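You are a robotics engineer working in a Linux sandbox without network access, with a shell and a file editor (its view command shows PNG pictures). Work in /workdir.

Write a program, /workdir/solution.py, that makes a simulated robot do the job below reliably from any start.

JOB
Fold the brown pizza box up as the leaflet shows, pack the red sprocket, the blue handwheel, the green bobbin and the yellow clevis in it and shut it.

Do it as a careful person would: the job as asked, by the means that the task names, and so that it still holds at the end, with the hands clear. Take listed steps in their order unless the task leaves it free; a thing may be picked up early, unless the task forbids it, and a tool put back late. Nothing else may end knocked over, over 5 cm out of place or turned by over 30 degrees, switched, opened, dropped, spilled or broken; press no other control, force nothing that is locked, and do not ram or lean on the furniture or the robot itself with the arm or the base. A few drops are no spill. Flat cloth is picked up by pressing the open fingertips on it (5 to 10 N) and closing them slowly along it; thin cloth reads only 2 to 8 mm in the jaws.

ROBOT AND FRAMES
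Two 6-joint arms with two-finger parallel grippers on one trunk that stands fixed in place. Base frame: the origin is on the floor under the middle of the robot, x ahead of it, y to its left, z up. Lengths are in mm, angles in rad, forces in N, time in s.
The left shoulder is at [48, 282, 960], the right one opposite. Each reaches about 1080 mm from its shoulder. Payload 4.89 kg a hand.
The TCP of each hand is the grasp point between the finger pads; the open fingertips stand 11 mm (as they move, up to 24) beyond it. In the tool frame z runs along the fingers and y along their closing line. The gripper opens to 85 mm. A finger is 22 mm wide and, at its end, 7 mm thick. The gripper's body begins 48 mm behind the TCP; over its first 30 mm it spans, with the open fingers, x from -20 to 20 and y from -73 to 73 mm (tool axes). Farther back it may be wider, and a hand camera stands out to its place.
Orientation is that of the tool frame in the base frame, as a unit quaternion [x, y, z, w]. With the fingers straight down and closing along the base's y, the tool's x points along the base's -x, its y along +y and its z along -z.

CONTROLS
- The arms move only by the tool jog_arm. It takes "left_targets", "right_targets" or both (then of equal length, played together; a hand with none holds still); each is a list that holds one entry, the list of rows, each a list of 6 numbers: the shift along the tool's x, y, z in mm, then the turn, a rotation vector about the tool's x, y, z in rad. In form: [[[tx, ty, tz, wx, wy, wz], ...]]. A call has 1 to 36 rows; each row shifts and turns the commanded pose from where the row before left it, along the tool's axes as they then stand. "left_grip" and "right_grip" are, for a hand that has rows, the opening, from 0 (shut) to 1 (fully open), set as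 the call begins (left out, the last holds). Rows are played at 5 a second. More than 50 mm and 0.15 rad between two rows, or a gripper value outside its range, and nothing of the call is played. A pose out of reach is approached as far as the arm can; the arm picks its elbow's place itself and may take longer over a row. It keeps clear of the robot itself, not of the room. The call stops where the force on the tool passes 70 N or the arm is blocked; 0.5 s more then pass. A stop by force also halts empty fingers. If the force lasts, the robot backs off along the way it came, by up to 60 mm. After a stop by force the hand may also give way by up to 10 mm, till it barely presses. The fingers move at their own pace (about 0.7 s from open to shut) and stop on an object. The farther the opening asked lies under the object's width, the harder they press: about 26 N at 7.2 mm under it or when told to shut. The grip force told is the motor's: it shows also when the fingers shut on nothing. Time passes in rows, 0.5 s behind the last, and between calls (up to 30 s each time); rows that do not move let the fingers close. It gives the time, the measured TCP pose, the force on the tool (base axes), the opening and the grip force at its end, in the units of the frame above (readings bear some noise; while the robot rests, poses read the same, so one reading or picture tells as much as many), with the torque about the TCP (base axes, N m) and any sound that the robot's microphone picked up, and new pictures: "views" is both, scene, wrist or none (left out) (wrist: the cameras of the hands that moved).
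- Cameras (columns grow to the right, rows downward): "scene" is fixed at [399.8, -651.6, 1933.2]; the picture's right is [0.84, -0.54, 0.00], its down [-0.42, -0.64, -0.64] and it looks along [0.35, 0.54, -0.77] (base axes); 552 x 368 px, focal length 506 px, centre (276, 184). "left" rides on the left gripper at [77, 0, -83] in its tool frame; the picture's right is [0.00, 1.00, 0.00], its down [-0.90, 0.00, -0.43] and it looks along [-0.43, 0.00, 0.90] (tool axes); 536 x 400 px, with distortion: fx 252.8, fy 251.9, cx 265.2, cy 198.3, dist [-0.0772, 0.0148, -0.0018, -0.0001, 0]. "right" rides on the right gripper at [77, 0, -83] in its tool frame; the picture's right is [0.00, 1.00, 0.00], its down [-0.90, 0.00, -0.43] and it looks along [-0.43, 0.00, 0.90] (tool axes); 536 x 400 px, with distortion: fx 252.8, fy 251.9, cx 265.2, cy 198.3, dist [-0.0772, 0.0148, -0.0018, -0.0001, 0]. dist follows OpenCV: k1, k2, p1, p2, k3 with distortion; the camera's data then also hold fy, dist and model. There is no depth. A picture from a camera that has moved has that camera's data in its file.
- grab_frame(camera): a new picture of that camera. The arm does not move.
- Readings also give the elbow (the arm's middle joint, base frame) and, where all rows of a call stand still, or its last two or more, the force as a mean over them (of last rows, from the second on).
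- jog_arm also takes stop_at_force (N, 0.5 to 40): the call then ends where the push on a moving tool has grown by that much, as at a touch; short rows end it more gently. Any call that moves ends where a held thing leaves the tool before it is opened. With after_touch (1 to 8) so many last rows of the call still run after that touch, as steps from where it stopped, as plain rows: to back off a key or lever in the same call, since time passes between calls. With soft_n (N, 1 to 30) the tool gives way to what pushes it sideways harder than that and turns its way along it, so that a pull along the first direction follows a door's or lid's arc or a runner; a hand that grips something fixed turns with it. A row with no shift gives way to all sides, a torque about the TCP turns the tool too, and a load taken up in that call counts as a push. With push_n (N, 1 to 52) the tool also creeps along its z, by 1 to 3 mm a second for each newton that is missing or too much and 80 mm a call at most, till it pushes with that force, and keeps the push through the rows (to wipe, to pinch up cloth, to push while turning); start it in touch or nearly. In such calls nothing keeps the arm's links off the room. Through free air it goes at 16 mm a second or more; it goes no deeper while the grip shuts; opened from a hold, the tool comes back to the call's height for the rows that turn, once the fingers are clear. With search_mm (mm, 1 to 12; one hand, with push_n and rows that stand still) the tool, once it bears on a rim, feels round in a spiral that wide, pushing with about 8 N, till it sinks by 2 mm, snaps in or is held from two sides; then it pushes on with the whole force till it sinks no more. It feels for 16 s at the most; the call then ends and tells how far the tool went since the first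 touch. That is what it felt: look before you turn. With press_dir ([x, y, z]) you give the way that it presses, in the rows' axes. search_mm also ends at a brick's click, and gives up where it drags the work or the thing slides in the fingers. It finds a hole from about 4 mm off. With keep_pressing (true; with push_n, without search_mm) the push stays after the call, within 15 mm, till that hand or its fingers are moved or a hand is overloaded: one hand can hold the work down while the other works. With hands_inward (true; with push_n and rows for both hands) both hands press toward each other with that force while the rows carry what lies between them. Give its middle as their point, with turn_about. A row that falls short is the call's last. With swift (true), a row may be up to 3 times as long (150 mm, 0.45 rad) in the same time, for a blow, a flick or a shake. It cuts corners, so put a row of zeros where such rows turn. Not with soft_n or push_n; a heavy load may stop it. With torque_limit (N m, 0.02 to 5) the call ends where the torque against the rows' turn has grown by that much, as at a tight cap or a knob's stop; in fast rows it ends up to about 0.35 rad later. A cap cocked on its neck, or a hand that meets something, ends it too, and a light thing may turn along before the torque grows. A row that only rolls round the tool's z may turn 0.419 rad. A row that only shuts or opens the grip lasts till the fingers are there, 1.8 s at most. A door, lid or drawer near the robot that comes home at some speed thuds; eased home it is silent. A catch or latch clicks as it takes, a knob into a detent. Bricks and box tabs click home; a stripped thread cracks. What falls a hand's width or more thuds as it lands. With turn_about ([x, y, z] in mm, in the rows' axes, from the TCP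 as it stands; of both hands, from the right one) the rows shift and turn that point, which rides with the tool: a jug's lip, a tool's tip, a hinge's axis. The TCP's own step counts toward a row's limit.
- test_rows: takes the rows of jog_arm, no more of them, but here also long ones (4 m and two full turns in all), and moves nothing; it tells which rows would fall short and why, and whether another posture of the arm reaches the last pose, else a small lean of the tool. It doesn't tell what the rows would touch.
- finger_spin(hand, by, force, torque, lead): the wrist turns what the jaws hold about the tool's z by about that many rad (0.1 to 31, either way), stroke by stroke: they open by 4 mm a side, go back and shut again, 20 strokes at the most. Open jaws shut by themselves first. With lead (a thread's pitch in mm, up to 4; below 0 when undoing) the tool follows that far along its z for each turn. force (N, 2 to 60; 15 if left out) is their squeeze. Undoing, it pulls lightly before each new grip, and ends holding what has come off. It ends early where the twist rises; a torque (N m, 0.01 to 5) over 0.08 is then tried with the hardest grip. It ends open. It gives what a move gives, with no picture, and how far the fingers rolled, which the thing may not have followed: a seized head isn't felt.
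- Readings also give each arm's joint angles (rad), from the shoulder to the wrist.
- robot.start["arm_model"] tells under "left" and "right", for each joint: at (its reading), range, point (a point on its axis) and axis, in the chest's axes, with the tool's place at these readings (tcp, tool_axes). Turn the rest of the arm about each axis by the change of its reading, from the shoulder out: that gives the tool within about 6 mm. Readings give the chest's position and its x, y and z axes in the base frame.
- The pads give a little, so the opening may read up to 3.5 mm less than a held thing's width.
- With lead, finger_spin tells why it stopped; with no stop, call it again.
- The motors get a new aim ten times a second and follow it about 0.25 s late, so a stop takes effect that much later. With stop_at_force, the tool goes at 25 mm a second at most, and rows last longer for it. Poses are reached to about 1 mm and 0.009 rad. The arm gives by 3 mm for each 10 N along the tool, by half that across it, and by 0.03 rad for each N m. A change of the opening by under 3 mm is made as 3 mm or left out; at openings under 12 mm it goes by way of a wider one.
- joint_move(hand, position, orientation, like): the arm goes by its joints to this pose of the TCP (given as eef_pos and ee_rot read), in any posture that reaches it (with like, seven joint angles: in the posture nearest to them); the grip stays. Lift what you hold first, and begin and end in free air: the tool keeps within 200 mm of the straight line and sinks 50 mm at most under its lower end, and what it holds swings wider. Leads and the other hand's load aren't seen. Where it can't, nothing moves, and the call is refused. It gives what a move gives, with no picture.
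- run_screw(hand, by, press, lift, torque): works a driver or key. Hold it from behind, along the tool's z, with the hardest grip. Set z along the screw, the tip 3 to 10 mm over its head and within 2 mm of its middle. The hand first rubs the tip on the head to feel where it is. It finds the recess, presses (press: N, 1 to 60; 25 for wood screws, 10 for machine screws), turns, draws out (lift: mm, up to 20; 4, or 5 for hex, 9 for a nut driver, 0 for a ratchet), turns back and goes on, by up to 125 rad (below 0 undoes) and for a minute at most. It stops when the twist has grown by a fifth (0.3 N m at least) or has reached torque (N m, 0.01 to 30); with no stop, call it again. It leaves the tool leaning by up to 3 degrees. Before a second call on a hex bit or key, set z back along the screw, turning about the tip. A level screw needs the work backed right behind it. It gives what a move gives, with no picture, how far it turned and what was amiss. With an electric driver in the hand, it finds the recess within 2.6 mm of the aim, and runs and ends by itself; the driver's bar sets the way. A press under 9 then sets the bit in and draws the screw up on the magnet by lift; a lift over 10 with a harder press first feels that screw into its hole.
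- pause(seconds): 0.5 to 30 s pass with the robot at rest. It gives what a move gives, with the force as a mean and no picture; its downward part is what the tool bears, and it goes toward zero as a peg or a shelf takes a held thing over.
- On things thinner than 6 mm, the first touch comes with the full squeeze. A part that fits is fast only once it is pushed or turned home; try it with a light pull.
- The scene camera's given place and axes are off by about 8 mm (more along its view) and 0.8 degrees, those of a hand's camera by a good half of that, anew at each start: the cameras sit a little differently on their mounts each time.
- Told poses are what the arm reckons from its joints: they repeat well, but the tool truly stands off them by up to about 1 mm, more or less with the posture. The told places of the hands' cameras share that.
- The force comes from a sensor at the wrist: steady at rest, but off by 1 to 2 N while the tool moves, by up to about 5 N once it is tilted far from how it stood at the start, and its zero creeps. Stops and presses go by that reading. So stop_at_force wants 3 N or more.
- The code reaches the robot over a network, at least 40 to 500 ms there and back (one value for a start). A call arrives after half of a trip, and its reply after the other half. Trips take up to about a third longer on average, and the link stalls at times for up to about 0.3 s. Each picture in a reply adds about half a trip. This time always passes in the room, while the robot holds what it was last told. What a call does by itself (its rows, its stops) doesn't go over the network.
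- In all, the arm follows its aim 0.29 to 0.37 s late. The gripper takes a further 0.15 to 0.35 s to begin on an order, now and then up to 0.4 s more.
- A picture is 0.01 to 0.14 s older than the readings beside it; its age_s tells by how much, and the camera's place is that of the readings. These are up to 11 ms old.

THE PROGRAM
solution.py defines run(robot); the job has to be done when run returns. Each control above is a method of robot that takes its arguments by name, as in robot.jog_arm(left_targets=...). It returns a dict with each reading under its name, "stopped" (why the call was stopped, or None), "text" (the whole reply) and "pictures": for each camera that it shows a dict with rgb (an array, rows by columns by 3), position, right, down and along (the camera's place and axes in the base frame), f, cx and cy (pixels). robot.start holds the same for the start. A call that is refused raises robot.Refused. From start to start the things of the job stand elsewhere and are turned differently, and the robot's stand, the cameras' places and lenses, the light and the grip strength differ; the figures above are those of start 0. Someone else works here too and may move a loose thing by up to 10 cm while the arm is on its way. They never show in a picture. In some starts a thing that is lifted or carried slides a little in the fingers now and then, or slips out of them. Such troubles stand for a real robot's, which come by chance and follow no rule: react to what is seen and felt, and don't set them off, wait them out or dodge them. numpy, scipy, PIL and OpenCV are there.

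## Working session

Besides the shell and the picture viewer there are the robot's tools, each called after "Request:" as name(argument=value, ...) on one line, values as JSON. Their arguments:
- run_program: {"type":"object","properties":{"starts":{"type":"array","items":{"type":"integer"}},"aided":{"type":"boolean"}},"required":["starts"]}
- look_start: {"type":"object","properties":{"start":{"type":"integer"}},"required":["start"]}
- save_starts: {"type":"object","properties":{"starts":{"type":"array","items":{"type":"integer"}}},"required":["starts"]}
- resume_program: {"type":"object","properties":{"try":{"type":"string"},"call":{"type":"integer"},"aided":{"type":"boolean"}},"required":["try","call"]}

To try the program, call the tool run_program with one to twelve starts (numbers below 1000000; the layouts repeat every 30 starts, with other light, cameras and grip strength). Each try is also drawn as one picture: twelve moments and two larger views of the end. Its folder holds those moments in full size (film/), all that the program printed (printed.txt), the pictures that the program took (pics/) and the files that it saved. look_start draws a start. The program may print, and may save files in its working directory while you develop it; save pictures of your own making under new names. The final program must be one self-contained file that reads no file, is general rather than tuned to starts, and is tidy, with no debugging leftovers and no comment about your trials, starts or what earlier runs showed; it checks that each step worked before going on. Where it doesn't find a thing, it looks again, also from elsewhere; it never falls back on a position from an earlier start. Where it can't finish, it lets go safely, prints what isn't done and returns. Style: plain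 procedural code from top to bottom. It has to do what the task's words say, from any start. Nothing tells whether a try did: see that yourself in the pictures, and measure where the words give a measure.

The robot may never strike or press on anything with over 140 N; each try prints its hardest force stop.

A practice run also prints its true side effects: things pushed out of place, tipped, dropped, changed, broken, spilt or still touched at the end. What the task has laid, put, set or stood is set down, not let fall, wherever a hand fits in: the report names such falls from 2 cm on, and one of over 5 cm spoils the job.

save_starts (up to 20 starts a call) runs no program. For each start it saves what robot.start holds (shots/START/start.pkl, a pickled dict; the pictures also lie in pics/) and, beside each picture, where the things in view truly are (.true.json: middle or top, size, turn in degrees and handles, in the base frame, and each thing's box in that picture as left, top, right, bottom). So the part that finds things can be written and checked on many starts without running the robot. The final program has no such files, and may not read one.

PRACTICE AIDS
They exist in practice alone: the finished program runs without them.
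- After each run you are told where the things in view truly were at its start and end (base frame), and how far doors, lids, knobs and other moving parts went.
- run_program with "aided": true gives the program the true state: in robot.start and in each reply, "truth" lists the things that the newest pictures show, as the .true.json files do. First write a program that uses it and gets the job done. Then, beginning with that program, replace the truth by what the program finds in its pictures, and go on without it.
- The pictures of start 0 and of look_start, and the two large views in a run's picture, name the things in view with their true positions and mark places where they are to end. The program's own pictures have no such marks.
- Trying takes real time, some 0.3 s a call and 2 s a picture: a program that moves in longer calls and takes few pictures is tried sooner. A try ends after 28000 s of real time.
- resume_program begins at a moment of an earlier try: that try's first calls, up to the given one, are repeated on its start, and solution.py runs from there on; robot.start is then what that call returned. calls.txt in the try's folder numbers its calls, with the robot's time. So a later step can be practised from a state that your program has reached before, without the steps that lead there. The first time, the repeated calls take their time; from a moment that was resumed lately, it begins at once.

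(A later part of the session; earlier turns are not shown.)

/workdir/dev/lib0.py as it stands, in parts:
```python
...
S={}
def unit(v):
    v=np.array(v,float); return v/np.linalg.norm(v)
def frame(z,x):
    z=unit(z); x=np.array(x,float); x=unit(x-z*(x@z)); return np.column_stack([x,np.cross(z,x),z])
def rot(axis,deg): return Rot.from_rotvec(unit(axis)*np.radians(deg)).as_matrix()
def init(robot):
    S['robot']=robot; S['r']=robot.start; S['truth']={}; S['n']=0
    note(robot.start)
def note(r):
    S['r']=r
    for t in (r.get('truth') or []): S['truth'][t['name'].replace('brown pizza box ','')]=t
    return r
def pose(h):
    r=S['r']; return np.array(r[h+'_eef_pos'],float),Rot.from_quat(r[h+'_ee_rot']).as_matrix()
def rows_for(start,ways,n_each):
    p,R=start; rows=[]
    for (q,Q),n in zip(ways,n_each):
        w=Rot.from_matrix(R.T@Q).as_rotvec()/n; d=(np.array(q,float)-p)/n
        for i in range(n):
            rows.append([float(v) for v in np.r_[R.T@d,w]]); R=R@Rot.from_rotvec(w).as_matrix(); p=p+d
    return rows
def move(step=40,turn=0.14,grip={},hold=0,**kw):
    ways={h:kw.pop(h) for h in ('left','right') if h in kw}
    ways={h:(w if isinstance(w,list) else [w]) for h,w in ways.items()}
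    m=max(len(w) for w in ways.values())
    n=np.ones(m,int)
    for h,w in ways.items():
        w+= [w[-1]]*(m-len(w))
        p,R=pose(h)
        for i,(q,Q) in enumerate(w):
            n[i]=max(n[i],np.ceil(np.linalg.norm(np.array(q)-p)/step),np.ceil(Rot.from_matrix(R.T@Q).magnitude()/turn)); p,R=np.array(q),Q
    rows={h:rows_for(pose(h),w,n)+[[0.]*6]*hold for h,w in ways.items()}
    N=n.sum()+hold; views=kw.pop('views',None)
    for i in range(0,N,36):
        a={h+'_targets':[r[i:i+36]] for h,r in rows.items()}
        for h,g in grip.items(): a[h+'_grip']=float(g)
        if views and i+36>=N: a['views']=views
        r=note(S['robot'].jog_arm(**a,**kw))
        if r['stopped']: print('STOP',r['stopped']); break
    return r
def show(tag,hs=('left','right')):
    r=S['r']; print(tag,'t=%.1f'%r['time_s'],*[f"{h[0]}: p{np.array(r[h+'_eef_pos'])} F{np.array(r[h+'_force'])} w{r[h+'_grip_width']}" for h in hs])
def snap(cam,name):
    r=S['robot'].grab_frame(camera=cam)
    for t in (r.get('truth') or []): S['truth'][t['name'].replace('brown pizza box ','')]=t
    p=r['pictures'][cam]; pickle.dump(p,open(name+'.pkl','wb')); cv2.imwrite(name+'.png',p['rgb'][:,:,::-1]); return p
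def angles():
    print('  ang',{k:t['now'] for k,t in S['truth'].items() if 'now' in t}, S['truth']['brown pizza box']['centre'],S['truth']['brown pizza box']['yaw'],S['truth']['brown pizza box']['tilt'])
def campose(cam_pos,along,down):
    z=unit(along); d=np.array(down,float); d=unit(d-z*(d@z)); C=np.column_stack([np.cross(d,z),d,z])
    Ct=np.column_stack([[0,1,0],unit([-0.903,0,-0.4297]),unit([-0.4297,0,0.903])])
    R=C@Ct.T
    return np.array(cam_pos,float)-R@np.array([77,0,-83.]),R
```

View /tmp/a.png

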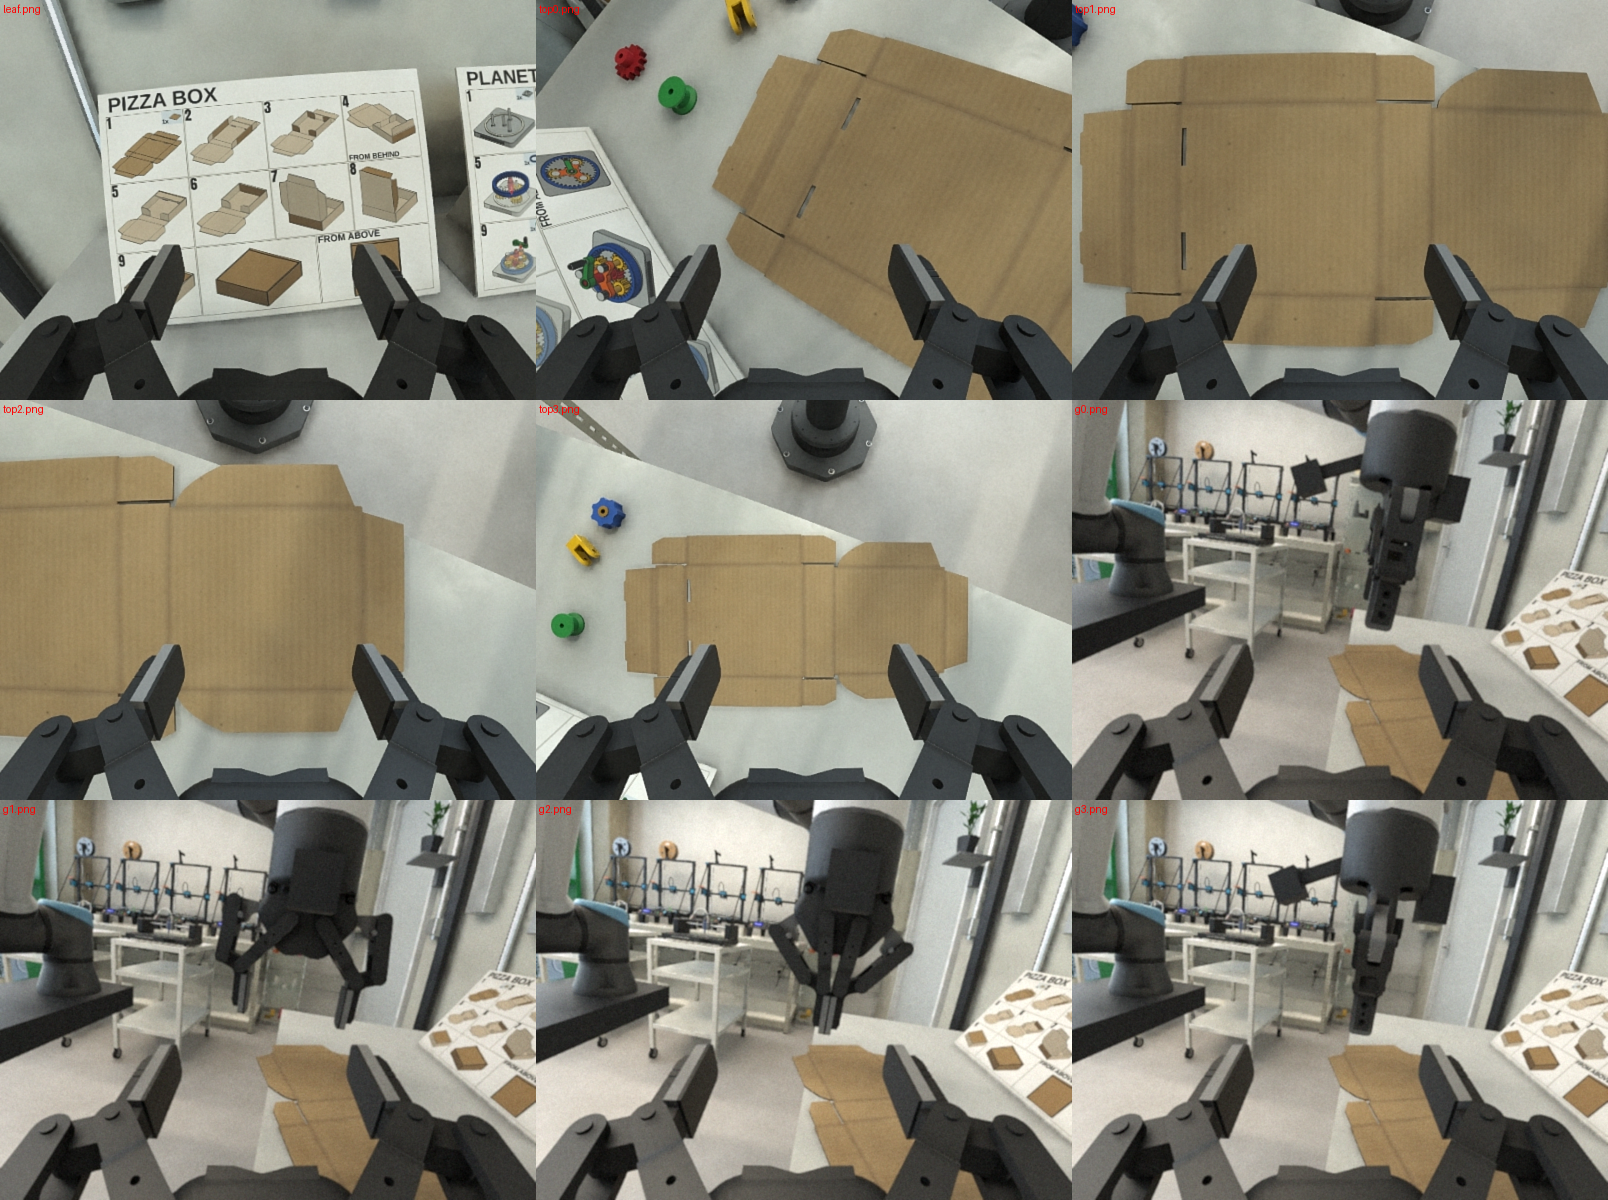

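```bash
cd /workdir; cat > dev/rect.py <<'E'
import numpy as np, cv2, pickle
def project(p,X):
    C=np.array([p['right'],p['down'],p['along']]); x=(X-p['position'])@C.T
    a,b=x[...,0]/x[...,2],x[...,1]/x[...,2]
    k1,k2,p1,p2,k3=p.get('dist',np.zeros(5)); r=a*a+b*b; g=1+k1*r+k2*r*r+k3*r**3
    return np.stack([p['cx']+p['f']*(a*g+2*p1*a*b+p2*(r+2*a*a)),p['cy']+p.get('fy',p['f'])*(b*g+p1*(r+2*b*b)+2*p2*a*b)],-1)
if __name__=='__main__':
    y=np.radians(21); B=np.array([[np.cos(y),-np.sin(y),0],[np.sin(y),np.cos(y),0],[0,0,1]]); c=np.array([828,106,743.])
    sc=2.6; ims=[]
    for n in ['top1','top2']:
        p=pickle.load(open(f'runs/003_start0/{n}.pkl','rb'))
        Y,X=np.meshgrid(np.arange(-220,390,1/sc),np.arange(-155,30,1/sc))
        uv=project(p,np.stack([X,Y,0*X],-1)@B.T+c).astype(np.float32)
        im=cv2.remap(p['rgb'][:,:,::-1].copy(),uv[...,0],uv[...,1],cv2.INTER_CUBIC)
        for v in range(-200,390,50): cv2.line(im,(int((v+220)*sc),0),(int((v+220)*sc),2000),(255,0,0),1); cv2.putText(im,str(v),(int((v+220)*sc),12),0,.5,(0,0,255))
        for v in range(-150,30,50): cv2.line(im,(0,int((v+155)*sc)),(2000,int((v+155)*sc)),(255,0,0),1)
        ims.append(im)
    cv2.imwrite('/tmp/a.png',np.vstack(ims))
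    im=cv2.imread('runs/003_start0/leaf.png')[60:320,95:445]; cv2.imwrite('/tmp/b.png',cv2.resize(im,None,fx=4,fy=4,interpolation=cv2.INTER_CUBIC))
E
python3 dev/rect.py
```

```text
(no output)
```

View /tmp/a.png

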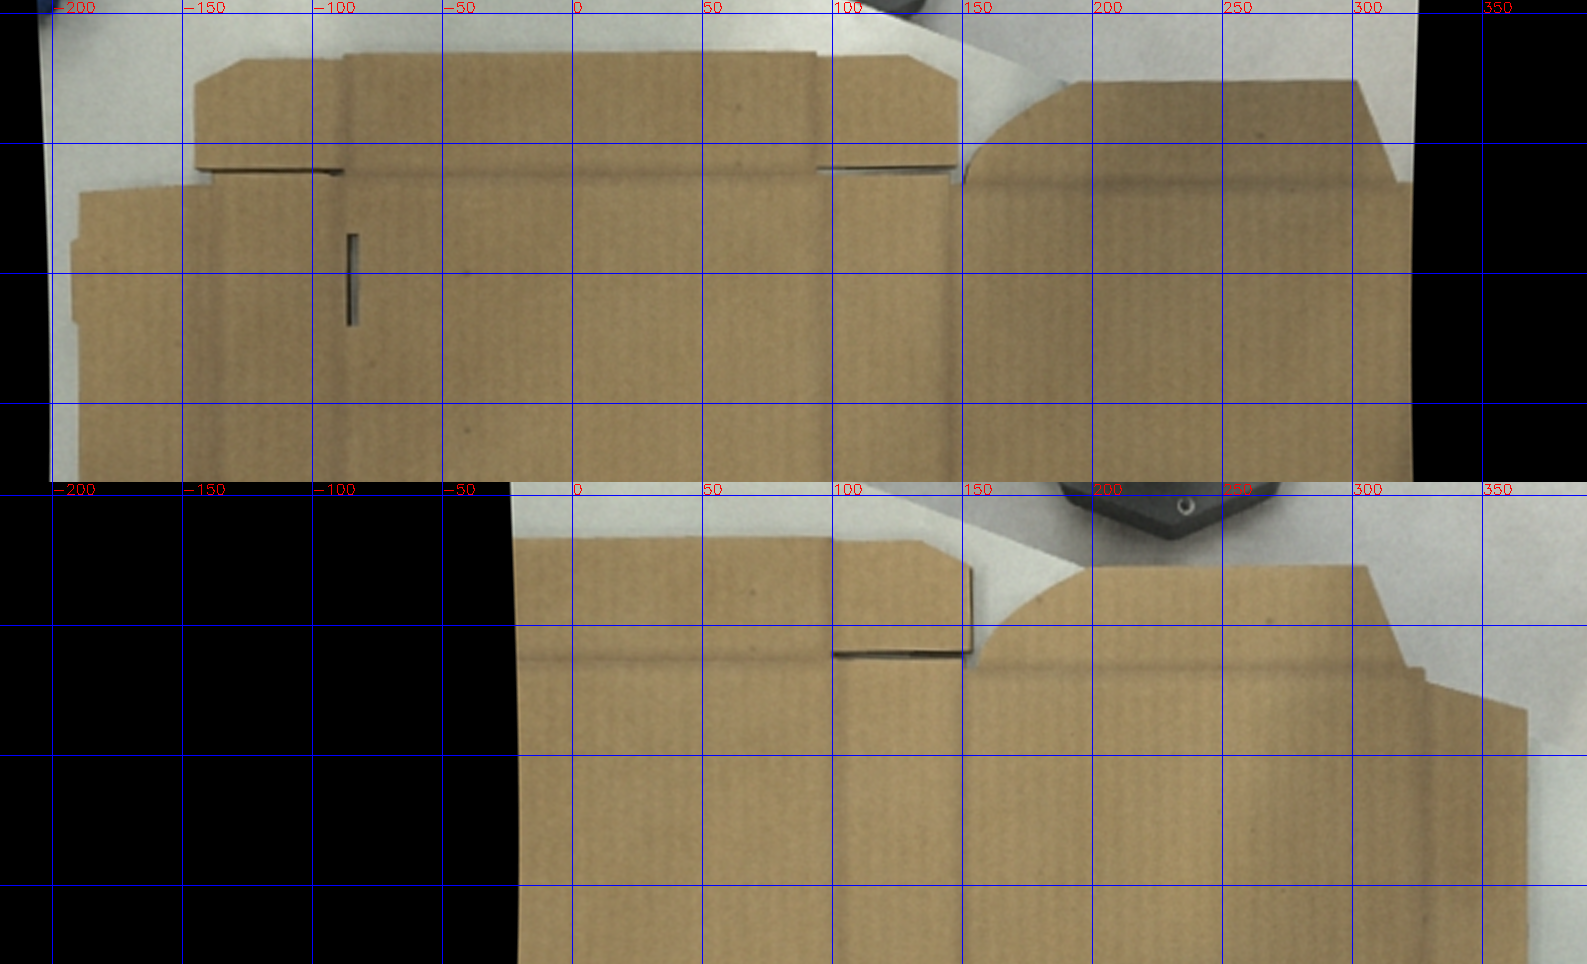

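View /tmp/b.png

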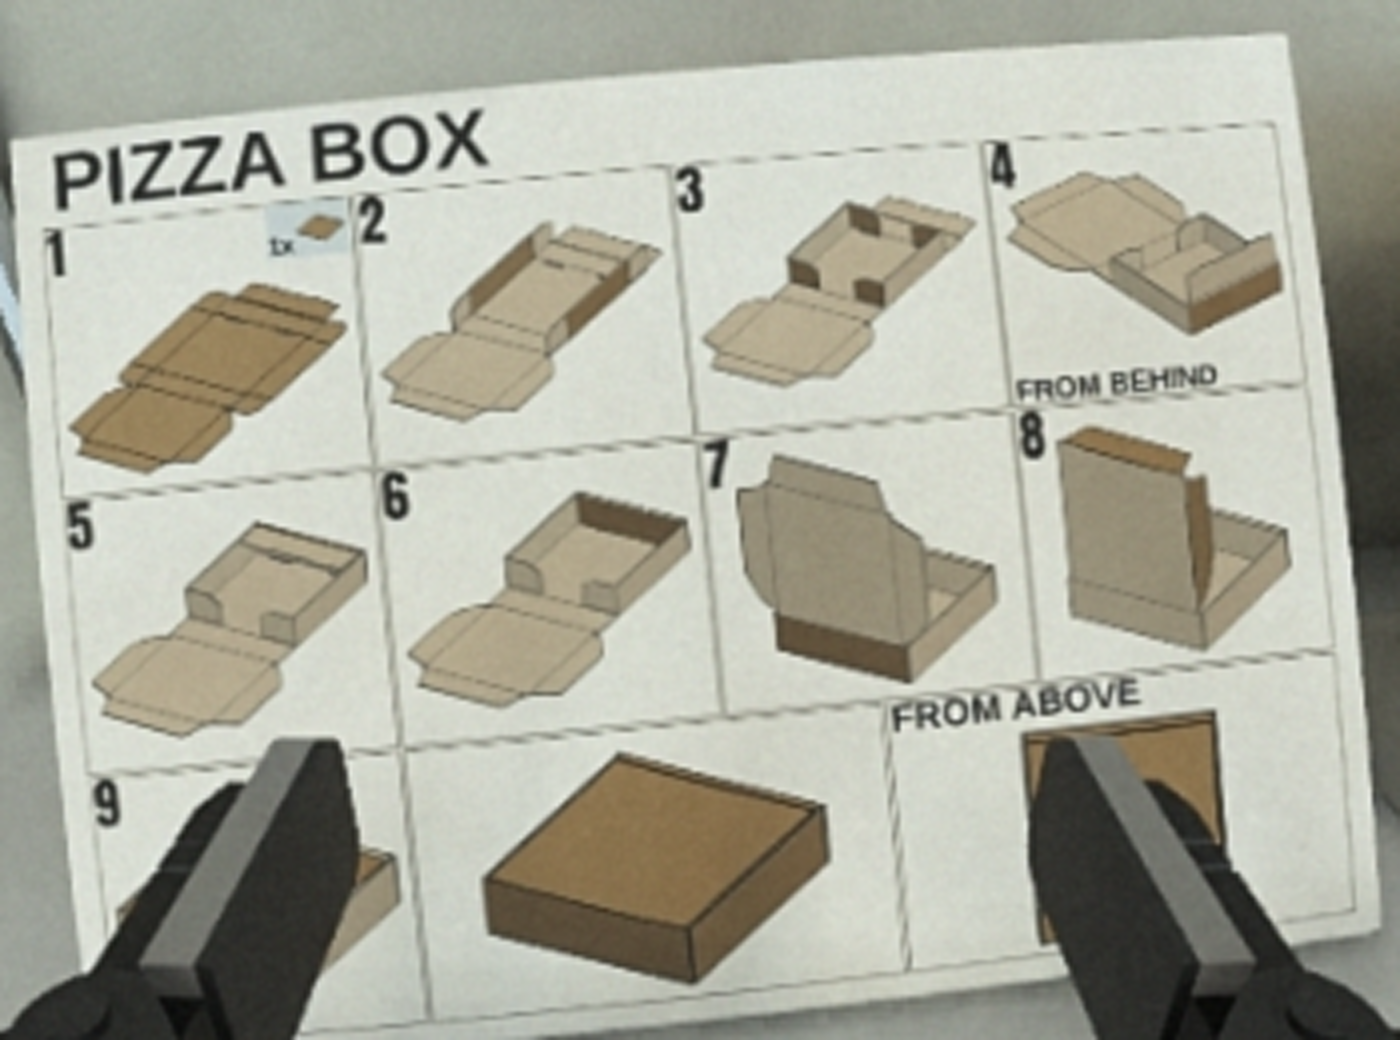

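```bash
cd /workdir/dev; pip list 2>/dev/null | tr -s ' ' | tr '\n' ';'; cat >> lib0.py <<'E'
def boxframe():
    b=S['truth']['brown pizza box']; S['B']=rot([0,0,1],b['yaw']); S['c']=np.array([b['centre'][0],b['centre'][1],740.])
def tip(p,z,x,off=(0,0,24)):
    R=S['B']@frame(z,x); return S['c']+S['B']@np.array(p,float)-R@np.array(off,float),R
def where(h,off=(0,0,24)):
    p,R=pose(h); return S['B'].T@(p+R@np.array(off,float)-S['c'])
def force(h): return S['B'].T@np.array(S['r'][h+'_force'])
def log(tag,h,off=(0,0,24)): print(tag,'t%.1f'%S['r']['time_s'],h[0],'tip',where(h,off),'F',force(h),'w',S['r'][h+'_grip_width'])
def ang(*names,cam='scene'):
    r=S['robot'].grab_frame(camera=cam); T={t['name'].replace('brown pizza box ',''):t for t in r['truth']}; S['truth'].update(T)
    b=S['truth']['brown pizza box']
    print('   ',{k:t['now'] for k,t in T.items() if 'now' in t and (abs(t['now'])>0.5 or k in names)},b['centre'],b['yaw'],b['tilt'])
E
cat > e2.py <<'E'
def run(robot):
    init(robot); boxframe()
    zl=[0.0,-0.45,-1]; xl=[0,1,0]
    zr=[0.2,0.2,-1]; xr=[-1,0,0]
    move(left=tip([0,60,30],zl,xl),right=tip([-150,-50,30],zr,xr),grip={'left':0,'right':0}); log('a','left'); log('a','right')
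    r=move(left=tip([0,60,-10],zl,xl),stop_at_force=4); log('touch','left')
    r=note(robot.jog_arm(left_targets=[[[0]*6]*5],push_n=15,keep_pressing=True,press_dir=list(pose('left')[1].T@[0,0,-1]))); log('press','left'); print(r['text'])
    zr=[0,0,-1]; o=(-11,0,24)
    move(right=tip([-146,-50,10],zr,xr,o)); log('pre','right',o)
    move(right=tip([-146,-50,-10],zr,xr,o),stop_at_force=3,step=3); log('table','right',o)
    z0=where('right',o)[2]
    move(right=tip([-146,-50,z0+1.0],zr,xr,o),hold=2); log('up','right',o)
    move(right=tip([-135,-50,z0+1.0],zr,xr,o),stop_at_force=4,step=1); log('edge','right',o)
    x0=where('right',o)[0]; ang('left side')
    for a in [3,6,10,15,20,30,40]:
        t=np.radians(a)
        move(right=tip([x0+49*(1-np.cos(t))+0.5,-50,z0+1+49*np.sin(t)],zr,xr,o),step=3,hold=2); log('a%d'%a,'right',o); ang('left side')
    for x,z in [(-110,25),(-100,25),(-93,25),(-110,25),(-140,25)]:
        move(right=tip([x,-50,z],zr,xr,o),step=5,hold=2); log('x','right',o); ang('left side')
    robot.pause(seconds=10); ang('left side')
E
cat lib0.py e2.py > ../solution.py
```

```text
(no output)
```

Request:
run_program(starts=[0], aided=true)

```text
start 0: the program ran to its end; ended at 46 s after 34 calls; force stops 0; side effects: order box is still touched; picture: runs/004_start0/film.png
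truly, at the start (base frame, mm): brown pizza box middle [828.0, 106.0, 741.0], turned 21.0 degrees; red sprocket middle [967.0, -289.0, 750.0], turned 73.0 degrees; brown pizza box inside top [828.0, 107.0, 743.0], turned 21.0 degrees; blue handwheel middle [742.0, -170.0, 751.0], turned 142.0 degrees; green bobbin middle [941.0, -170.0, 752.0], turned -124.0 degrees; yellow clevis middle [814.0, -189.0, 750.0], turned 65.0 degrees; brown pizza box left back ear middle [677.0, 177.0, 741.0], turned to 0.0 degrees (shut 90.0, open 0.0); brown pizza box left lid wing middle [643.0, 292.0, 741.0], turned to 0.0 degrees (shut 90.0, open 0.0); brown pizza box back wall middle [785.0, 219.0, 741.0], turned to -0.0 degrees (shut 90.0, open 0.0); brown pizza box lid middle [743.0, 327.0, 741.0], turned to 0.0 degrees (shut 90.0, open 0.0); brown pizza box left side middle [720.0, 64.0, 741.0], turned to 0.0 degrees (shut 90.0, open 0.0); brown pizza box lid flap middle [703.0, 431.0, 741.0], turned to 0.0 degrees (shut 90.0, open 0.0); brown pizza box right lid wing middle [841.0, 368.0, 741.0], turned to 0.0 degrees (shut 90.0, open 0.0); brown pizza box right back ear middle [893.0, 260.0, 741.0], turned to 0.0 degrees (shut 90.0, open 0.0); brown pizza box right side middle [937.0, 147.0, 741.0], turned to 0.0 degrees (shut 90.0, open 0.0); brown pizza box left front ear middle [764.0, -50.0, 741.0], turned to -0.0 degrees (shut 90.0, open 0.0)
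truly, at the end (base frame, mm): brown pizza box middle [829.0, 106.0, 741.0], turned 21.0 degrees; red sprocket middle [967.0, -289.0, 750.0], turned 73.0 degrees; brown pizza box inside top [829.0, 108.0, 743.0], turned 21.0 degrees; blue handwheel middle [742.0, -170.0, 751.0], turned 142.0 degrees; green bobbin middle [941.0, -170.0, 752.0], turned -124.0 degrees; yellow clevis middle [814.0, -189.0, 750.0], turned 65.0 degrees; brown pizza box back wall middle [786.0, 219.0, 741.0], turned to 0.0 degrees (shut 90.0, open 0.0); brown pizza box left side middle [721.0, 64.0, 741.0], turned to 0.0 degrees (shut 90.0, open 0.0); brown pizza box left front ear middle [765.0, -50.0, 742.0], turned to 0.0 degrees (shut 90.0, open 0.0); brown pizza box left back ear middle [678.0, 177.0, 742.0], turned to 0.0 degrees (shut 90.0, open 0.0); brown pizza box right back ear middle [894.0, 260.0, 742.0], turned to 0.0 degrees (shut 90.0, open 0.0); brown pizza box right side middle [938.0, 148.0, 742.0], turned to 0.0 degrees (shut 90.0, open 0.0); brown pizza box lid middle [744.0, 327.0, 741.0], turned to -0.0 degrees (shut 90.0, open 0.0); brown pizza box front wall middle [873.0, -7.0, 742.0], turned to -0.0 degrees (shut 90.0, open 0.0); brown pizza box wall top middle [883.0, -33.0, 742.0], turned to -0.0 degrees (shut 90.0, open 0.0); brown pizza box left lid wing middle [643.0, 292.0, 741.0], turned to 0.0 degrees (shut 90.0, open 0.0)
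truly, parts that move: brown pizza box left back ear turns from 90 (shut) to 0 (open) degrees: 0 at the start, 0 to 0 on the way, 0 at the end; brown pizza box left lid wing turns from 90 (shut) to 0 (open) degrees: 0 at the start, 0 to 0 on the way, 0 at the end; brown pizza box back wall turns from 90 (shut) to 0 (open) degrees: -0 at the start, -0 to -0 on the way, 0 at the end; brown pizza box lid turns from 90 (shut) to 0 (open) degrees: 0 at the start, 0 to 0 on the way, -0 at the end; brown pizza box left side turns from 90 (shut) to 0 (open) degrees: 0 at the start, 0 to 0 on the way, 0 at the end; brown pizza box lid flap turns from 90 (shut) to 0 (open) degrees: 0 at the start, 0 to 0 on the way, 0 at the end; brown pizza box right lid wing turns from 90 (shut) to 0 (open) degrees: 0 at the start, 0 to 0 on the way, 0 at the end; brown pizza box right back ear turns from 90 (shut) to 0 (open) degrees: 0 at the start, 0 to 0 on the way, 0 at the end
orce: [-0.1, 0.3, -0.5]
right_mean force: [0.0, 0.21, -0.55]
right_wrist_torque: [-0.02, 0.03, 0.0]
right_grip_width: 0.0
right_finger_force: 15.4
right_joint angles: [0.339, 0.791, 0.0, 1.477, 2.457, 1.374, 0.016]
right_elbow: [343.1, -313.0, 1258.9]
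left joints allow a turn about the tool's z of: [1.92, -4.189]
chest position: [-0.3, -0.1, 959.9]
chest axes: [[1.0, 0.0, 0.0005], [0.0, 1.0, 0.0001], [-0.0005, -0.0001, 1.0]]
pre t7.8 r tip [-145.5  -49.7   10.2] F [ 0.  -0.2  0.2] w 0.0
STOP stopped in row 6 (right hand): the force on the tool changed by as much as was asked; the commanded pose now lies on the row's line, as far along as the tool got
table t9.5 r tip [-146.7  -50.1    0.2] F [-0.3  0.1  0.1] w 0.0
up t10.9 r tip [-145.4  -50.2    1.1] F [-0.2 -0.   0.5] w 0.0
STOP stopped in row 9 (right hand): the force on the tool changed by as much as was asked; the commanded pose now lies on the row's line, as far along as the tool got
edge t13.2 r tip [-139.9  -50.     1. ] F [-0.4 -0.4 -0.2] w 0.0
    {'left side': 0.0} [829.0, 106.0, 741.0] 21.0 0
a3 t14.7 r tip [-139.2  -50.3    3.8] F [-0.2  0.2 -0.5] w 0.0
    {'left side': 0.0} [829.0, 106.0, 741.0] 21.0 0
a6 t16.2 r tip [-139.   -49.6    6.8] F [ 0.1  0.6 -0.2] w 0.0
    {'left side': 0.0} [829.0, 106.0, 741.0] 21.0 0
a10 t17.8 r tip [-138.8  -49.8    9.1] F [ 0.3 -0.1 -0.4] w 0.0
    {'left side': 0.0} [829.0, 106.0, 741.0] 21.0 0
a15 t19.5 r tip [-137.7  -50.1   14.1] F [ 0.   0.4 -0.7] w 0.0
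    {'left side': 0.0} [829.0, 106.0, 741.0] 21.0 0
a20 t21.2 r tip [-136.5  -50.4   17.5] F [ 0.1 -0.  -0.6] w 0.0
    {'left side': 0.0} [829.0, 106.0, 741.0] 21.0 0
a30 t23.1 r tip [-132.8  -49.7   26.2] F [ 0.   0.  -0.3] w 0.0
    {'left side': 0.0} [829.0, 106.0, 741.0] 21.0 0
a40 t24.9 r tip [-128.   -49.    33.3] F [ 0.   0.3 -1.1] w 0.0
    {'left side': 0.0} [829.0, 106.0, 741.0] 21.0 0
x t27.0 r tip [-110.1  -50.3   24.6] F [-0.2  0.1  0. ] w 0.0
    {'left side': 0.0} [829.0, 106.0, 741.0] 21.0 0
x t28.8 r tip [-100.4  -50.4   24.6] F [-0.8 -0.  -0.4] w 0.0
    {'left side': 0.0} [829.0, 106.0, 741.0] 21.0 0
x t30.5 r tip [-92.5 -50.3  24.7] F [-0.4 -0.   0. ] w 0.0
    {'left side': 0.0} [829.0, 106.0, 741.0] 21.0 0
x t32.5 r tip [-110.1  -49.7   25.5] F [ 0.4  0.2 -0.3] w 0.0
    {'left side': 0.0} [829.0, 106.0, 741.0] 21.0 0
x t35.0 r tip [-140.3  -50.2   24.8] F [ 0.6  0.3 -0.4] w 0.0
    {'left side': 0.0} [829.0, 106.0, 741.0] 21.0 0
    {'left side': 0.0} [829.0, 106.0, 741.0] 21.0 0
```

```bash
cd /workdir/dev; cat > e3.py <<'E'
def run(robot):
    init(robot); boxframe()
    zl=[0.0,-0.45,-1]; xl=[0,1,0]
    zr=[0.2,0.2,-1]; xr=[-1,0,0]
    move(left=tip([0,20,30],zl,xl),right=tip([-150,-10,30],zr,xr),grip={'left':0,'right':0})
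    r=move(left=tip([0,20,-10],zl,xl),stop_at_force=4); log('touch','left')
    r=note(robot.jog_arm(left_targets=[[[0]*6]*5],push_n=25,keep_pressing=True,press_dir=list(pose('left')[1].T@[0,0,-1]))); log('press','left')
    zr=[0,0,-1]; o=(-11,0,24)
    for zr,push in [([0,0,-1],1.5),([0.35,0,-1],1.5),([0.35,0,-1],3)]:
        o=(-11,0,24)
        move(right=tip([-146,-10,10],zr,xr,o))
        move(right=tip([-146,-10,-10],zr,xr,o if zr[0]==0 else (11,0,24)),stop_at_force=3,step=3); log('table','right',o)
        if zr[0]>0: 
            xr=[0,-1,0]
            break
        z0=where('right',o)[2]
        move(right=[tip([-146,-10,z0+0.5],zr,xr,o),tip([-140.6+push,-10,z0+0.5],zr,xr,o)],step=1,hold=2); log('edge','right',o)
        for a in [3,6,10,20]:
            t=np.radians(a)
            move(right=tip([-140.6+push+49*(1-np.cos(t)),-10,z0+.5+49*np.sin(t)],zr,xr,o),step=2,hold=2); log('a%d'%a,'right',o); ang('left side')
        if S['truth']['left side']['now']>5: break
    if S['truth']['left side']['now']<5:
        xr=[0,1,0]; zr=[0.03,0,-1]
        move(right=tip([-150,-50,40],zr,xr),grip={'right':0.4},hold=4)
        w=S['r']['right_grip_width']; R=frame(zr,xr); sg=-np.sign(R[0,1]); o=(0,sg*w/2,22)
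        zr=[-0.15,0,-1]
        move(right=tip([-146,-10,10],zr,xr,o))
        move(right=tip([-146,-10,-10],zr,xr,o),stop_at_force=3,step=3); log('table','right',o)
        z0=where('right',o)[2]; push=1.5
        move(right=[tip([-146,-10,z0+0.5],zr,xr,o),tip([-140.6+push,-10,z0+0.5],zr,xr,o)],step=1,hold=2); log('edge','right',o)
        for a in [3,6,10,20]:
            t=np.radians(a)
            move(right=tip([-140.6+push+49*(1-np.cos(t)),-10,z0+.5+49*np.sin(t)],zr,xr,o),step=2,hold=2); log('a%d'%a,'right',o); ang('left side')
    else:
        for x,z in [(-125,22),(-110,25),(-100,25),(-93,25),(-110,25),(-140,25)]:
            move(right=tip([x,-10,z],zr,xr,o),step=5,hold=2); log('x','right',o); ang('left side')
        robot.pause(seconds=10); ang('left side')
E
cat lib0.py e3.py > ../solution.py
```

```text
(no output)
```

Request:
run_program(starts=[0], aided=true)

```text
start 0: the program ran to its end; ended at 39 s after 28 calls; force stops 0; side effects: order box is still touched; picture: runs/005_start0/film.png
truly, at the start (base frame, mm): brown pizza box middle [828.0, 106.0, 741.0], turned 21.0 degrees; red sprocket middle [967.0, -289.0, 750.0], turned 73.0 degrees; brown pizza box inside top [828.0, 107.0, 743.0], turned 21.0 degrees; blue handwheel middle [742.0, -170.0, 751.0], turned 142.0 degrees; green bobbin middle [941.0, -170.0, 752.0], turned -124.0 degrees; yellow clevis middle [814.0, -189.0, 750.0], turned 65.0 degrees; brown pizza box left back ear middle [677.0, 177.0, 741.0], turned to 0.0 degrees (shut 90.0, open 0.0); brown pizza box left lid wing middle [643.0, 292.0, 741.0], turned to 0.0 degrees (shut 90.0, open 0.0); brown pizza box back wall middle [785.0, 219.0, 741.0], turned to -0.0 degrees (shut 90.0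, open 0.0); brown pizza box lid middle [743.0, 327.0, 741.0], turned to 0.0 degrees (shut 90.0, open 0.0); brown pizza box left side middle [720.0, 64.0, 741.0], turned to 0.0 degrees (shut 90.0, open 0.0); brown pizza box lid flap middle [703.0, 431.0, 741.0], turned to 0.0 degrees (shut 90.0, open 0.0); brown pizza box right lid wing middle [841.0, 368.0, 741.0], turned to 0.0 degrees (shut 90.0, open 0.0); brown pizza box right back ear middle [893.0, 260.0, 741.0], turned to 0.0 degrees (shut 90.0, open 0.0); brown pizza box right side middle [937.0, 147.0, 741.0], turned to 0.0 degrees (shut 90.0, open 0.0); brown pizza box left front ear middle [764.0, -50.0, 741.0], turned to -0.0 degrees (shut 90.0, open 0.0)
truly, at the end (base frame, mm): brown pizza box middle [830.0, 106.0, 741.0], turned 21.0 degrees; red sprocket middle [967.0, -289.0, 750.0], turned 73.0 degrees; brown pizza box inside top [829.0, 108.0, 743.0], turned 21.0 degrees; blue handwheel middle [742.0, -170.0, 751.0], turned 142.0 degrees; green bobbin middle [941.0, -170.0, 752.0], turned -124.0 degrees; yellow clevis middle [814.0, -189.0, 750.0], turned 65.0 degrees; brown pizza box left side middle [721.0, 64.0, 741.0], turned to 0.0 degrees (shut 90.0, open 0.0); brown pizza box back wall middle [786.0, 219.0, 741.0], turned to 0.0 degrees (shut 90.0, open 0.0); brown pizza box left front ear middle [765.0, -50.0, 742.0], turned to 0.0 degrees (shut 90.0, open 0.0); brown pizza box right side middle [938.0, 148.0, 742.0], turned to 0.0 degrees (shut 90.0, open 0.0); brown pizza box left back ear middle [678.0, 177.0, 742.0], turned to 0.0 degrees (shut 90.0, open 0.0); brown pizza box right back ear middle [895.0, 260.0, 742.0], turned to 0.0 degrees (shut 90.0, open 0.0); brown pizza box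 front wall middle [873.0, -7.0, 742.0], turned to 0.0 degrees (shut 90.0, open 0.0); brown pizza box wall top middle [883.0, -33.0, 742.0], turned to -0.0 degrees (shut 90.0, open 0.0); brown pizza box right front ear middle [982.0, 33.0, 742.0], turned to 0.0 degrees (shut 90.0, open 0.0); brown pizza box inner wall middle [893.0, -59.0, 742.0], turned to -0.0 degrees (shut 90.0, open 0.0)
truly, parts that move: brown pizza box left back ear turns from 90 (shut) to 0 (open) degrees: 0 at the start, 0 to 0 on the way, 0 at the end; brown pizza box left lid wing turns from 90 (shut) to 0 (open) degrees: 0 at the start, 0 to 0 on the way, 0 at the end; brown pizza box back wall turns from 90 (shut) to 0 (open) degrees: -0 at the start, -0 to -0 on the way, 0 at the end; brown pizza box lid turns from 90 (shut) to 0 (open) degrees: 0 at the start, 0 to 0 on the way, 0 at the end; brown pizza box left side turns from 90 (shut) to 0 (open) degrees: 0 at the start, 0 to 1.3 on the way, 0 at the end; brown pizza box lid flap turns from 90 (shut) to 0 (open) degrees: 0 at the start, 0 to 0 on the way, 0 at the end; brown pizza box right lid wing turns from 90 (shut) to 0 (open) degrees: 0 at the start, 0 to 0 on the way, 0 at the end; brown pizza box right back ear turns from 90 (shut) to 0 (open) degrees: 0 at the start, 0 to 0 on the way, 0 at the end
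STOP stopped in row 1 (left hand): the force on the tool changed by as much as was asked; the commanded pose now lies on the row's line, as far along as the tool got
touch t4.7 l tip [ 0.1 19.8  7.4] F [ 1.4 -1.3  2.2] w 0.0
press t6.4 l tip [ 0.  19.8  6.9] F [-4.9  2.3 24.3] w 0.0
STOP stopped in row 6 (right hand): the force on the tool changed by as much as was asked; the commanded pose now lies on the row's line, as far along as the tool got
table t9.5 r tip [-146.7  -10.3    0.1] F [ 0.7 -0.3  2.1] w 0.0
edge t12.2 r tip [-140.    -9.5    0.5] F [-3.8 -0.9  1.1] w 0.0
a3 t13.8 r tip [-139.2  -10.     2.1] F [-4.7 -0.3 -1.5] w 0.0
    {'left side': 1.1} [829.0, 106.0, 741.0] 21.0 0
a6 t15.4 r tip [-136.6  -10.5    6.8] F [-0.6  0.3 -0.9] w 0.0
    {'left side': 1.3} [829.0, 106.0, 741.0] 21.0 0
a10 t17.1 r tip [-139.3   -9.6    9.4] F [-0.   0.2 -0.4] w 0.0
    {'left side': 1.3} [829.0, 106.0, 741.0] 21.0 0
a20 t19.3 r tip [-135.8  -10.4   17.4] F [-0.1  0.3 -1. ] w 0.0
    {'left side': 1.3} [830.0, 106.0, 741.0] 21.0 0
STOP stopped in row 4 (right hand): the force on the tool changed by as much as was asked; the commanded pose now lies on the row's line, as far along as the tool got
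table t22.1 r tip [-142.5   -9.4    7.5] F [ 0.  -0.2 -0.4] w 0.0
STOP stopped in row 3 (right hand): the force on the tool changed by as much as was asked; the commanded pose now lies on the row's line, as far along as the tool got
table t28.4 r tip [-145.4  -10.    10. ] F [-0.1 -0.4  0.9] w 34.1
edge t32.1 r tip [-138.6  -10.1    9.7] F [-1.7  0.6  2.3] w 34.1
a3 t33.6 r tip [-139.7   -9.9   12.8] F [-0.6  0.3  0. ] w 34.1
    {'left side': 0.0} [830.0, 106.0, 741.0] 21.0 0
a6 t35.3 r tip [-138.9  -10.2   15.2] F [-0.6  0.  -0.3] w 34.1
    {'left side': 0.0} [830.0, 106.0, 741.0] 21.0 0
a10 t36.9 r tip [-138.4   -9.8   19.4] F [-0.6 -0.1 -1. ] w 34.1
    {'left side': 0.0} [830.0, 106.0, 741.0] 21.0 0
a20 t39.1 r tip [-135.6  -10.1   26.7] F [-0.8  0.2 -0.8] w 34.1
    {'left side': 0.0} [830.0, 106.0, 741.0] 21.0 0
```

```bash
cd /workdir/dev; python3 - <<'E'
s=open('lib0.py').read()
s=s.replace("""    note(robot.start)
""","""    note(robot.start); S['cmd']={h:pose(h) for h in ('left','right')}
""")
s=s.replace("        p,R=pose(h)\n        for i,(q,Q) in enumerate(w):","        p,R=S['cmd'][h]\n        for i,(q,Q) in enumerate(w):")
s=s.replace("rows_for(pose(h),w,n)","rows_for(S['cmd'][h],w,n)")
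s=s.replace("""        if r['stopped']: print('STOP',r['stopped']); break
    return r""","""        if r['stopped']:
            if 'as much as was asked' not in r['stopped']: print('STOP',r['stopped'])
            break
    short=[k for k in r if 'out of reach' in k]
    for k in short: print(k,r[k])
    for h,w in ways.items():
        if r['stopped'] or short or 'push_n' in kw:
            p,R=pose(h); F=np.array(r[h+'_force']); 
            if np.linalg.norm(F)>2.5: p=p-R@(np.array([.15,.15,.3])*(R.T@F))
            S['cmd'][h]=(p,R)
        else: S['cmd'][h]=w[-1]
    return r
def shift(h,d):
    p,R=S['cmd'][h]; return p+S['B']@np.array(d,float),R
def pdir(h,d): return [float(v) for v in S['cmd'][h][1].T@S['B']@unit(d)]
def holddown(h,n=20):
    move(**{h:shift(h,[0,0,-40])},stop_at_force=4)
    move(**{h:shift(h,[0,0,0])},hold=4,push_n=n,keep_pressing=True,press_dir=pdir(h,[0,0,-1]))""")
s=s.replace("'w',S['r'][h+'_grip_width'])","'w',S['r'][h+'_grip_width'],'e',S['B'].T@(pose(h)[0]-S['cmd'][h][0]))")
open('lib0.py','w').write(s)
E
cat > e4.py <<'E'
def run(robot):
    init(robot); boxframe()
    zl=[0.0,-0.45,-1]; xl=[0,1,0]
    zr=[0.2,0.2,-1]; xr=[-1,0,0]
    move(left=tip([0,20,30],zl,xl),right=tip([-150,-10,30],zr,xr),grip={'left':0,'right':0}); log('a','left'); log('a','right')
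    holddown('left',30); log('press','left')
    zr=[0,0,-1]; o=(-11,0,24)
    for push in [6,12]:
        move(right=tip([-146,-10,10],zr,xr,o)); log('pre','right',o)
        move(right=tip([-146,-10,-10],zr,xr,o),stop_at_force=3,step=3); log('table','right',o)
        move(right=[shift('right',[0,0,.5]),shift('right',[5,0,.5])],step=2); log('edge','right',o)
        for dz in [0,1.5,1.5,2,3,4]:
            move(right=shift('right',[0,0,dz]),step=.5,hold=3,push_n=push,press_dir=pdir('right',[1,0,0])); log('up','right',o); ang('left side')
            if where('right',o)[0]>-125: break
        if S['truth']['left side']['now']>5: break
        move(right=shift('right',[0,0,15]))
    if S['truth']['left side']['now']>5:
        for x,z in [(-150,22),(-125,22),(-110,25),(-100,25),(-93,25),(-110,25),(-140,25)]:
            move(right=tip([x,-10,z if x>-150 else 5],zr,xr,o),step=5,hold=2); log('x','right',o); ang('left side')
        robot.pause(seconds=10); ang('left side')
E
cat lib0.py e4.py > ../solution.py
```

```text
(no output)
```

Request:
run_program(starts=[0], aided=true)

```text
start 0: the program ran to its end; ended at 70 s after 50 calls; force stops 0; side effects: order box is still touched; picture: runs/006_start0/film.png
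truly, at the start (base frame, mm): brown pizza box middle [828.0, 106.0, 741.0], turned 21.0 degrees; red sprocket middle [967.0, -289.0, 750.0], turned 73.0 degrees; brown pizza box inside top [828.0, 107.0, 743.0], turned 21.0 degrees; blue handwheel middle [742.0, -170.0, 751.0], turned 142.0 degrees; green bobbin middle [941.0, -170.0, 752.0], turned -124.0 degrees; yellow clevis middle [814.0, -189.0, 750.0], turned 65.0 degrees; brown pizza box left back ear middle [677.0, 177.0, 741.0], turned to 0.0 degrees (shut 90.0, open 0.0); brown pizza box left lid wing middle [643.0, 292.0, 741.0], turned to 0.0 degrees (shut 90.0, open 0.0); brown pizza box back wall middle [785.0, 219.0, 741.0], turned to -0.0 degrees (shut 90.0, open 0.0); brown pizza box lid middle [743.0, 327.0, 741.0], turned to 0.0 degrees (shut 90.0, open 0.0); brown pizza box left side middle [720.0, 64.0, 741.0], turned to 0.0 degrees (shut 90.0, open 0.0); brown pizza box lid flap middle [703.0, 431.0, 741.0], turned to 0.0 degrees (shut 90.0, open 0.0); brown pizza box right lid wing middle [841.0, 368.0, 741.0], turned to 0.0 degrees (shut 90.0, open 0.0); brown pizza box right back ear middle [893.0, 260.0, 741.0], turned to 0.0 degrees (shut 90.0, open 0.0); brown pizza box right side middle [937.0, 147.0, 741.0], turned to 0.0 degrees (shut 90.0, open 0.0); brown pizza box left front ear middle [764.0, -50.0, 741.0], turned to -0.0 degrees (shut 90.0, open 0.0)
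truly, at the end (base frame, mm): brown pizza box middle [832.0, 107.0, 741.0], turned 21.0 degrees; red sprocket middle [967.0, -289.0, 750.0], turned 73.0 degrees; brown pizza box inside top [831.0, 108.0, 743.0], turned 21.0 degrees; blue handwheel middle [742.0, -170.0, 751.0], turned 142.0 degrees; green bobbin middle [941.0, -170.0, 752.0], turned -124.0 degrees; yellow clevis middle [814.0, -189.0, 750.0], turned 65.0 degrees; brown pizza box left side middle [724.0, 65.0, 742.0], turned to 0.1 degrees (shut 90.0, open 0.0); brown pizza box back wall middle [788.0, 220.0, 741.0], turned to 0.0 degrees (shut 90.0, open 0.0); brown pizza box right side middle [940.0, 149.0, 742.0], turned to 0.0 degrees (shut 90.0, open 0.0); brown pizza box left front ear middle [768.0, -49.0, 742.0], turned to 0.0 degrees (shut 90.0, open 0.0); brown pizza box left back ear middle [680.0, 177.0, 742.0], turned to 0.0 degrees (shut 90.0, open 0.0); brown pizza box right back ear middle [896.0, 261.0, 742.0], turned to 0.0 degrees (shut 90.0, open 0.0); brown pizza box front wall middle [876.0, -6.0, 742.0], turned to 0.0 degrees (shut 90.0, open 0.0); brown pizza box wall top middle [886.0, -32.0, 742.0], turned to -0.0 degrees (shut 90.0, open 0.0); brown pizza box right front ear middle [984.0, 35.0, 742.0], turned to 0.0 degrees (shut 90.0, open 0.0); brown pizza box lid middle [746.0, 328.0, 741.0], turned to -0.0 degrees (shut 90.0, open 0.0)
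truly, parts that move: brown pizza box left back ear turns from 90 (shut) to 0 (open) degrees: 0 at the start, 0 to 0 on the way, 0 at the end; brown pizza box left lid wing turns from 90 (shut) to 0 (open) degrees: 0 at the start, 0 to 0 on the way, 0 at the end; brown pizza box back wall turns from 90 (shut) to 0 (open) degrees: -0 at the start, -0 to -0 on the way, 0 at the end; brown pizza box lid turns from 90 (shut) to 0 (open) degrees: 0 at the start, 0 to 0 on the way, -0 at the end; brown pizza box left side turns from 90 (shut) to 0 (open) degrees: 0 at the start, 0 to 11.2 on the way, 0.1 at the end; brown pizza box lid flap turns from 90 (shut) to 0 (open) degrees: 0 at the start, 0 to 0 on the way, 0 at the end; brown pizza box right lid wing turns from 90 (shut) to 0 (open) degrees: 0 at the start, 0 to 0 on the way, 0 at the end; brown pizza box right back ear turns from 90 (shut) to 0 (open) degrees: 0 at the start, 0 to 0 on the way, 0 at the end
 0.0 e [-0.8 -0.2 -0.4]
    {'left side': 1.8} [830.0, 106.0, 741.0] 21.0 0
up t19.8 r tip [-138.8  -10.     4.5] F [-5.5 -0.9 -1.4] w 0.0 e [-0.8 -0.1 -0.4]
    {'left side': 3.7} [830.0, 106.0, 741.0] 21.0 0
up t22.4 r tip [-129.4  -10.1    8.8] F [-0.8  0.2 -0.4] w 0.0 e [0. 0. 0.]
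    {'left side': 1.2} [830.0, 106.0, 741.0] 21.0 0
up t25.5 r tip [-114.5  -10.2   12.6] F [-0.5  0.5 -0.5] w 0.0 e [0. 0. 0.]
    {'left side': 1.2} [830.0, 106.0, 741.0] 21.0 0
pre t27.5 r tip [-145.8   -9.9   10.2] F [-0.1 -0.2 -0.2] w 0.0 e [0.2 0.2 0.2]
table t29.2 r tip [-146.3   -9.8    0.4] F [1.1 0.1 1.9] w 0.0 e [0. 0. 0.]
edge t30.7 r tip [-140.6   -9.9    0.4] F [-0.  -0.3  0.5] w 0.0 e [ 0.7 -0.  -0.5]
up t32.3 r tip [-137.8  -10.2    0.1] F [-11.3  -1.    2.2] w 0.0 e [-1.7 -0.2  0.6]
    {'left side': 0.0} [831.0, 106.0, 741.0] 21.0 0
up t34.4 r tip [-137.6  -10.2    0.1] F [-9.  -1.1 -0.4] w 0.0 e [-1.4 -0.2 -0.1]
    {'left side': 0.0} [831.0, 106.0, 741.0] 21.0 0
up t36.4 r tip [-137.3  -10.     1.4] F [-11.8  -0.8  -1.3] w 0.0 e [-1.8 -0.1 -0.4]
    {'left side': 1.1} [831.0, 107.0, 741.0] 21.0 0
up t38.7 r tip [-136.7  -10.4    3.2] F [-12.2  -0.9  -1.2] w 0.0 e [-1.8 -0.1 -0.4]
    {'left side': 3.5} [832.0, 107.0, 741.0] 21.0 0
up t41.3 r tip [-136.1  -10.4    6.1] F [-12.8  -0.9  -1.9] w 0.0 e [-1.9 -0.1 -0.6]
    {'left side': 6.9} [832.0, 107.0, 741.0] 21.0 0
up t44.4 r tip [-135.3  -10.3    9.8] F [-11.   -2.4  -2.8] w 0.0 e [-1.7 -0.4 -0.9]
    {'left side': 11.2} [832.0, 107.0, 741.0] 21.0 0
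x t46.4 r tip [-147.3  -10.2    6.7] F [ 0.5 -0.3 -0.2] w 0.0 e [ 2.4 -0.2  1.6]
    {'left side': 0.1} [832.0, 107.0, 741.0] 21.0 0
x t49.1 r tip [-122.4  -10.5   23.3] F [-0.7  0.2 -0.4] w 0.0 e [ 2.3 -0.6  1.2]
    {'left side': 0.1} [832.0, 107.0, 741.0] 21.0 0
x t51.1 r tip [-107.9   -9.8   27.2] F [-0.3  0.1 -0.3] w 0.0 e [1.9 0.1 2.1]
    {'left side': 0.1} [832.0, 107.0, 741.0] 21.0 0
x t53.0 r tip [-98.  -10.1  26.9] F [-0.4  0.  -0.4] w 0.0 e [ 1.8 -0.2  1.8]
    {'left side': 0.1} [832.0, 107.0, 741.0] 21.0 0
x t54.6 r tip [-91.2 -10.3  27.3] F [ 0.  -0.2 -0.2] w 0.0 e [ 1.6 -0.4  2.2]
    {'left side': 0.1} [832.0, 107.0, 741.0] 21.0 0
x t56.7 r tip [-107.8  -10.3   27.4] F [ 0.4  0.1 -0.6] w 0.0 e [ 1.9 -0.4  2.3]
    {'left side': 0.1} [832.0, 107.0, 741.0] 21.0 0
x t59.1 r tip [-137.9  -10.1   27. ] F [ 0.7  0.4 -0.7] w 0.0 e [ 1.8 -0.2  1.9]
    {'left side': 0.1} [832.0, 107.0, 741.0] 21.0 0
    {'left side': 0.1} [832.0, 107.0, 741.0] 21.0 0
```

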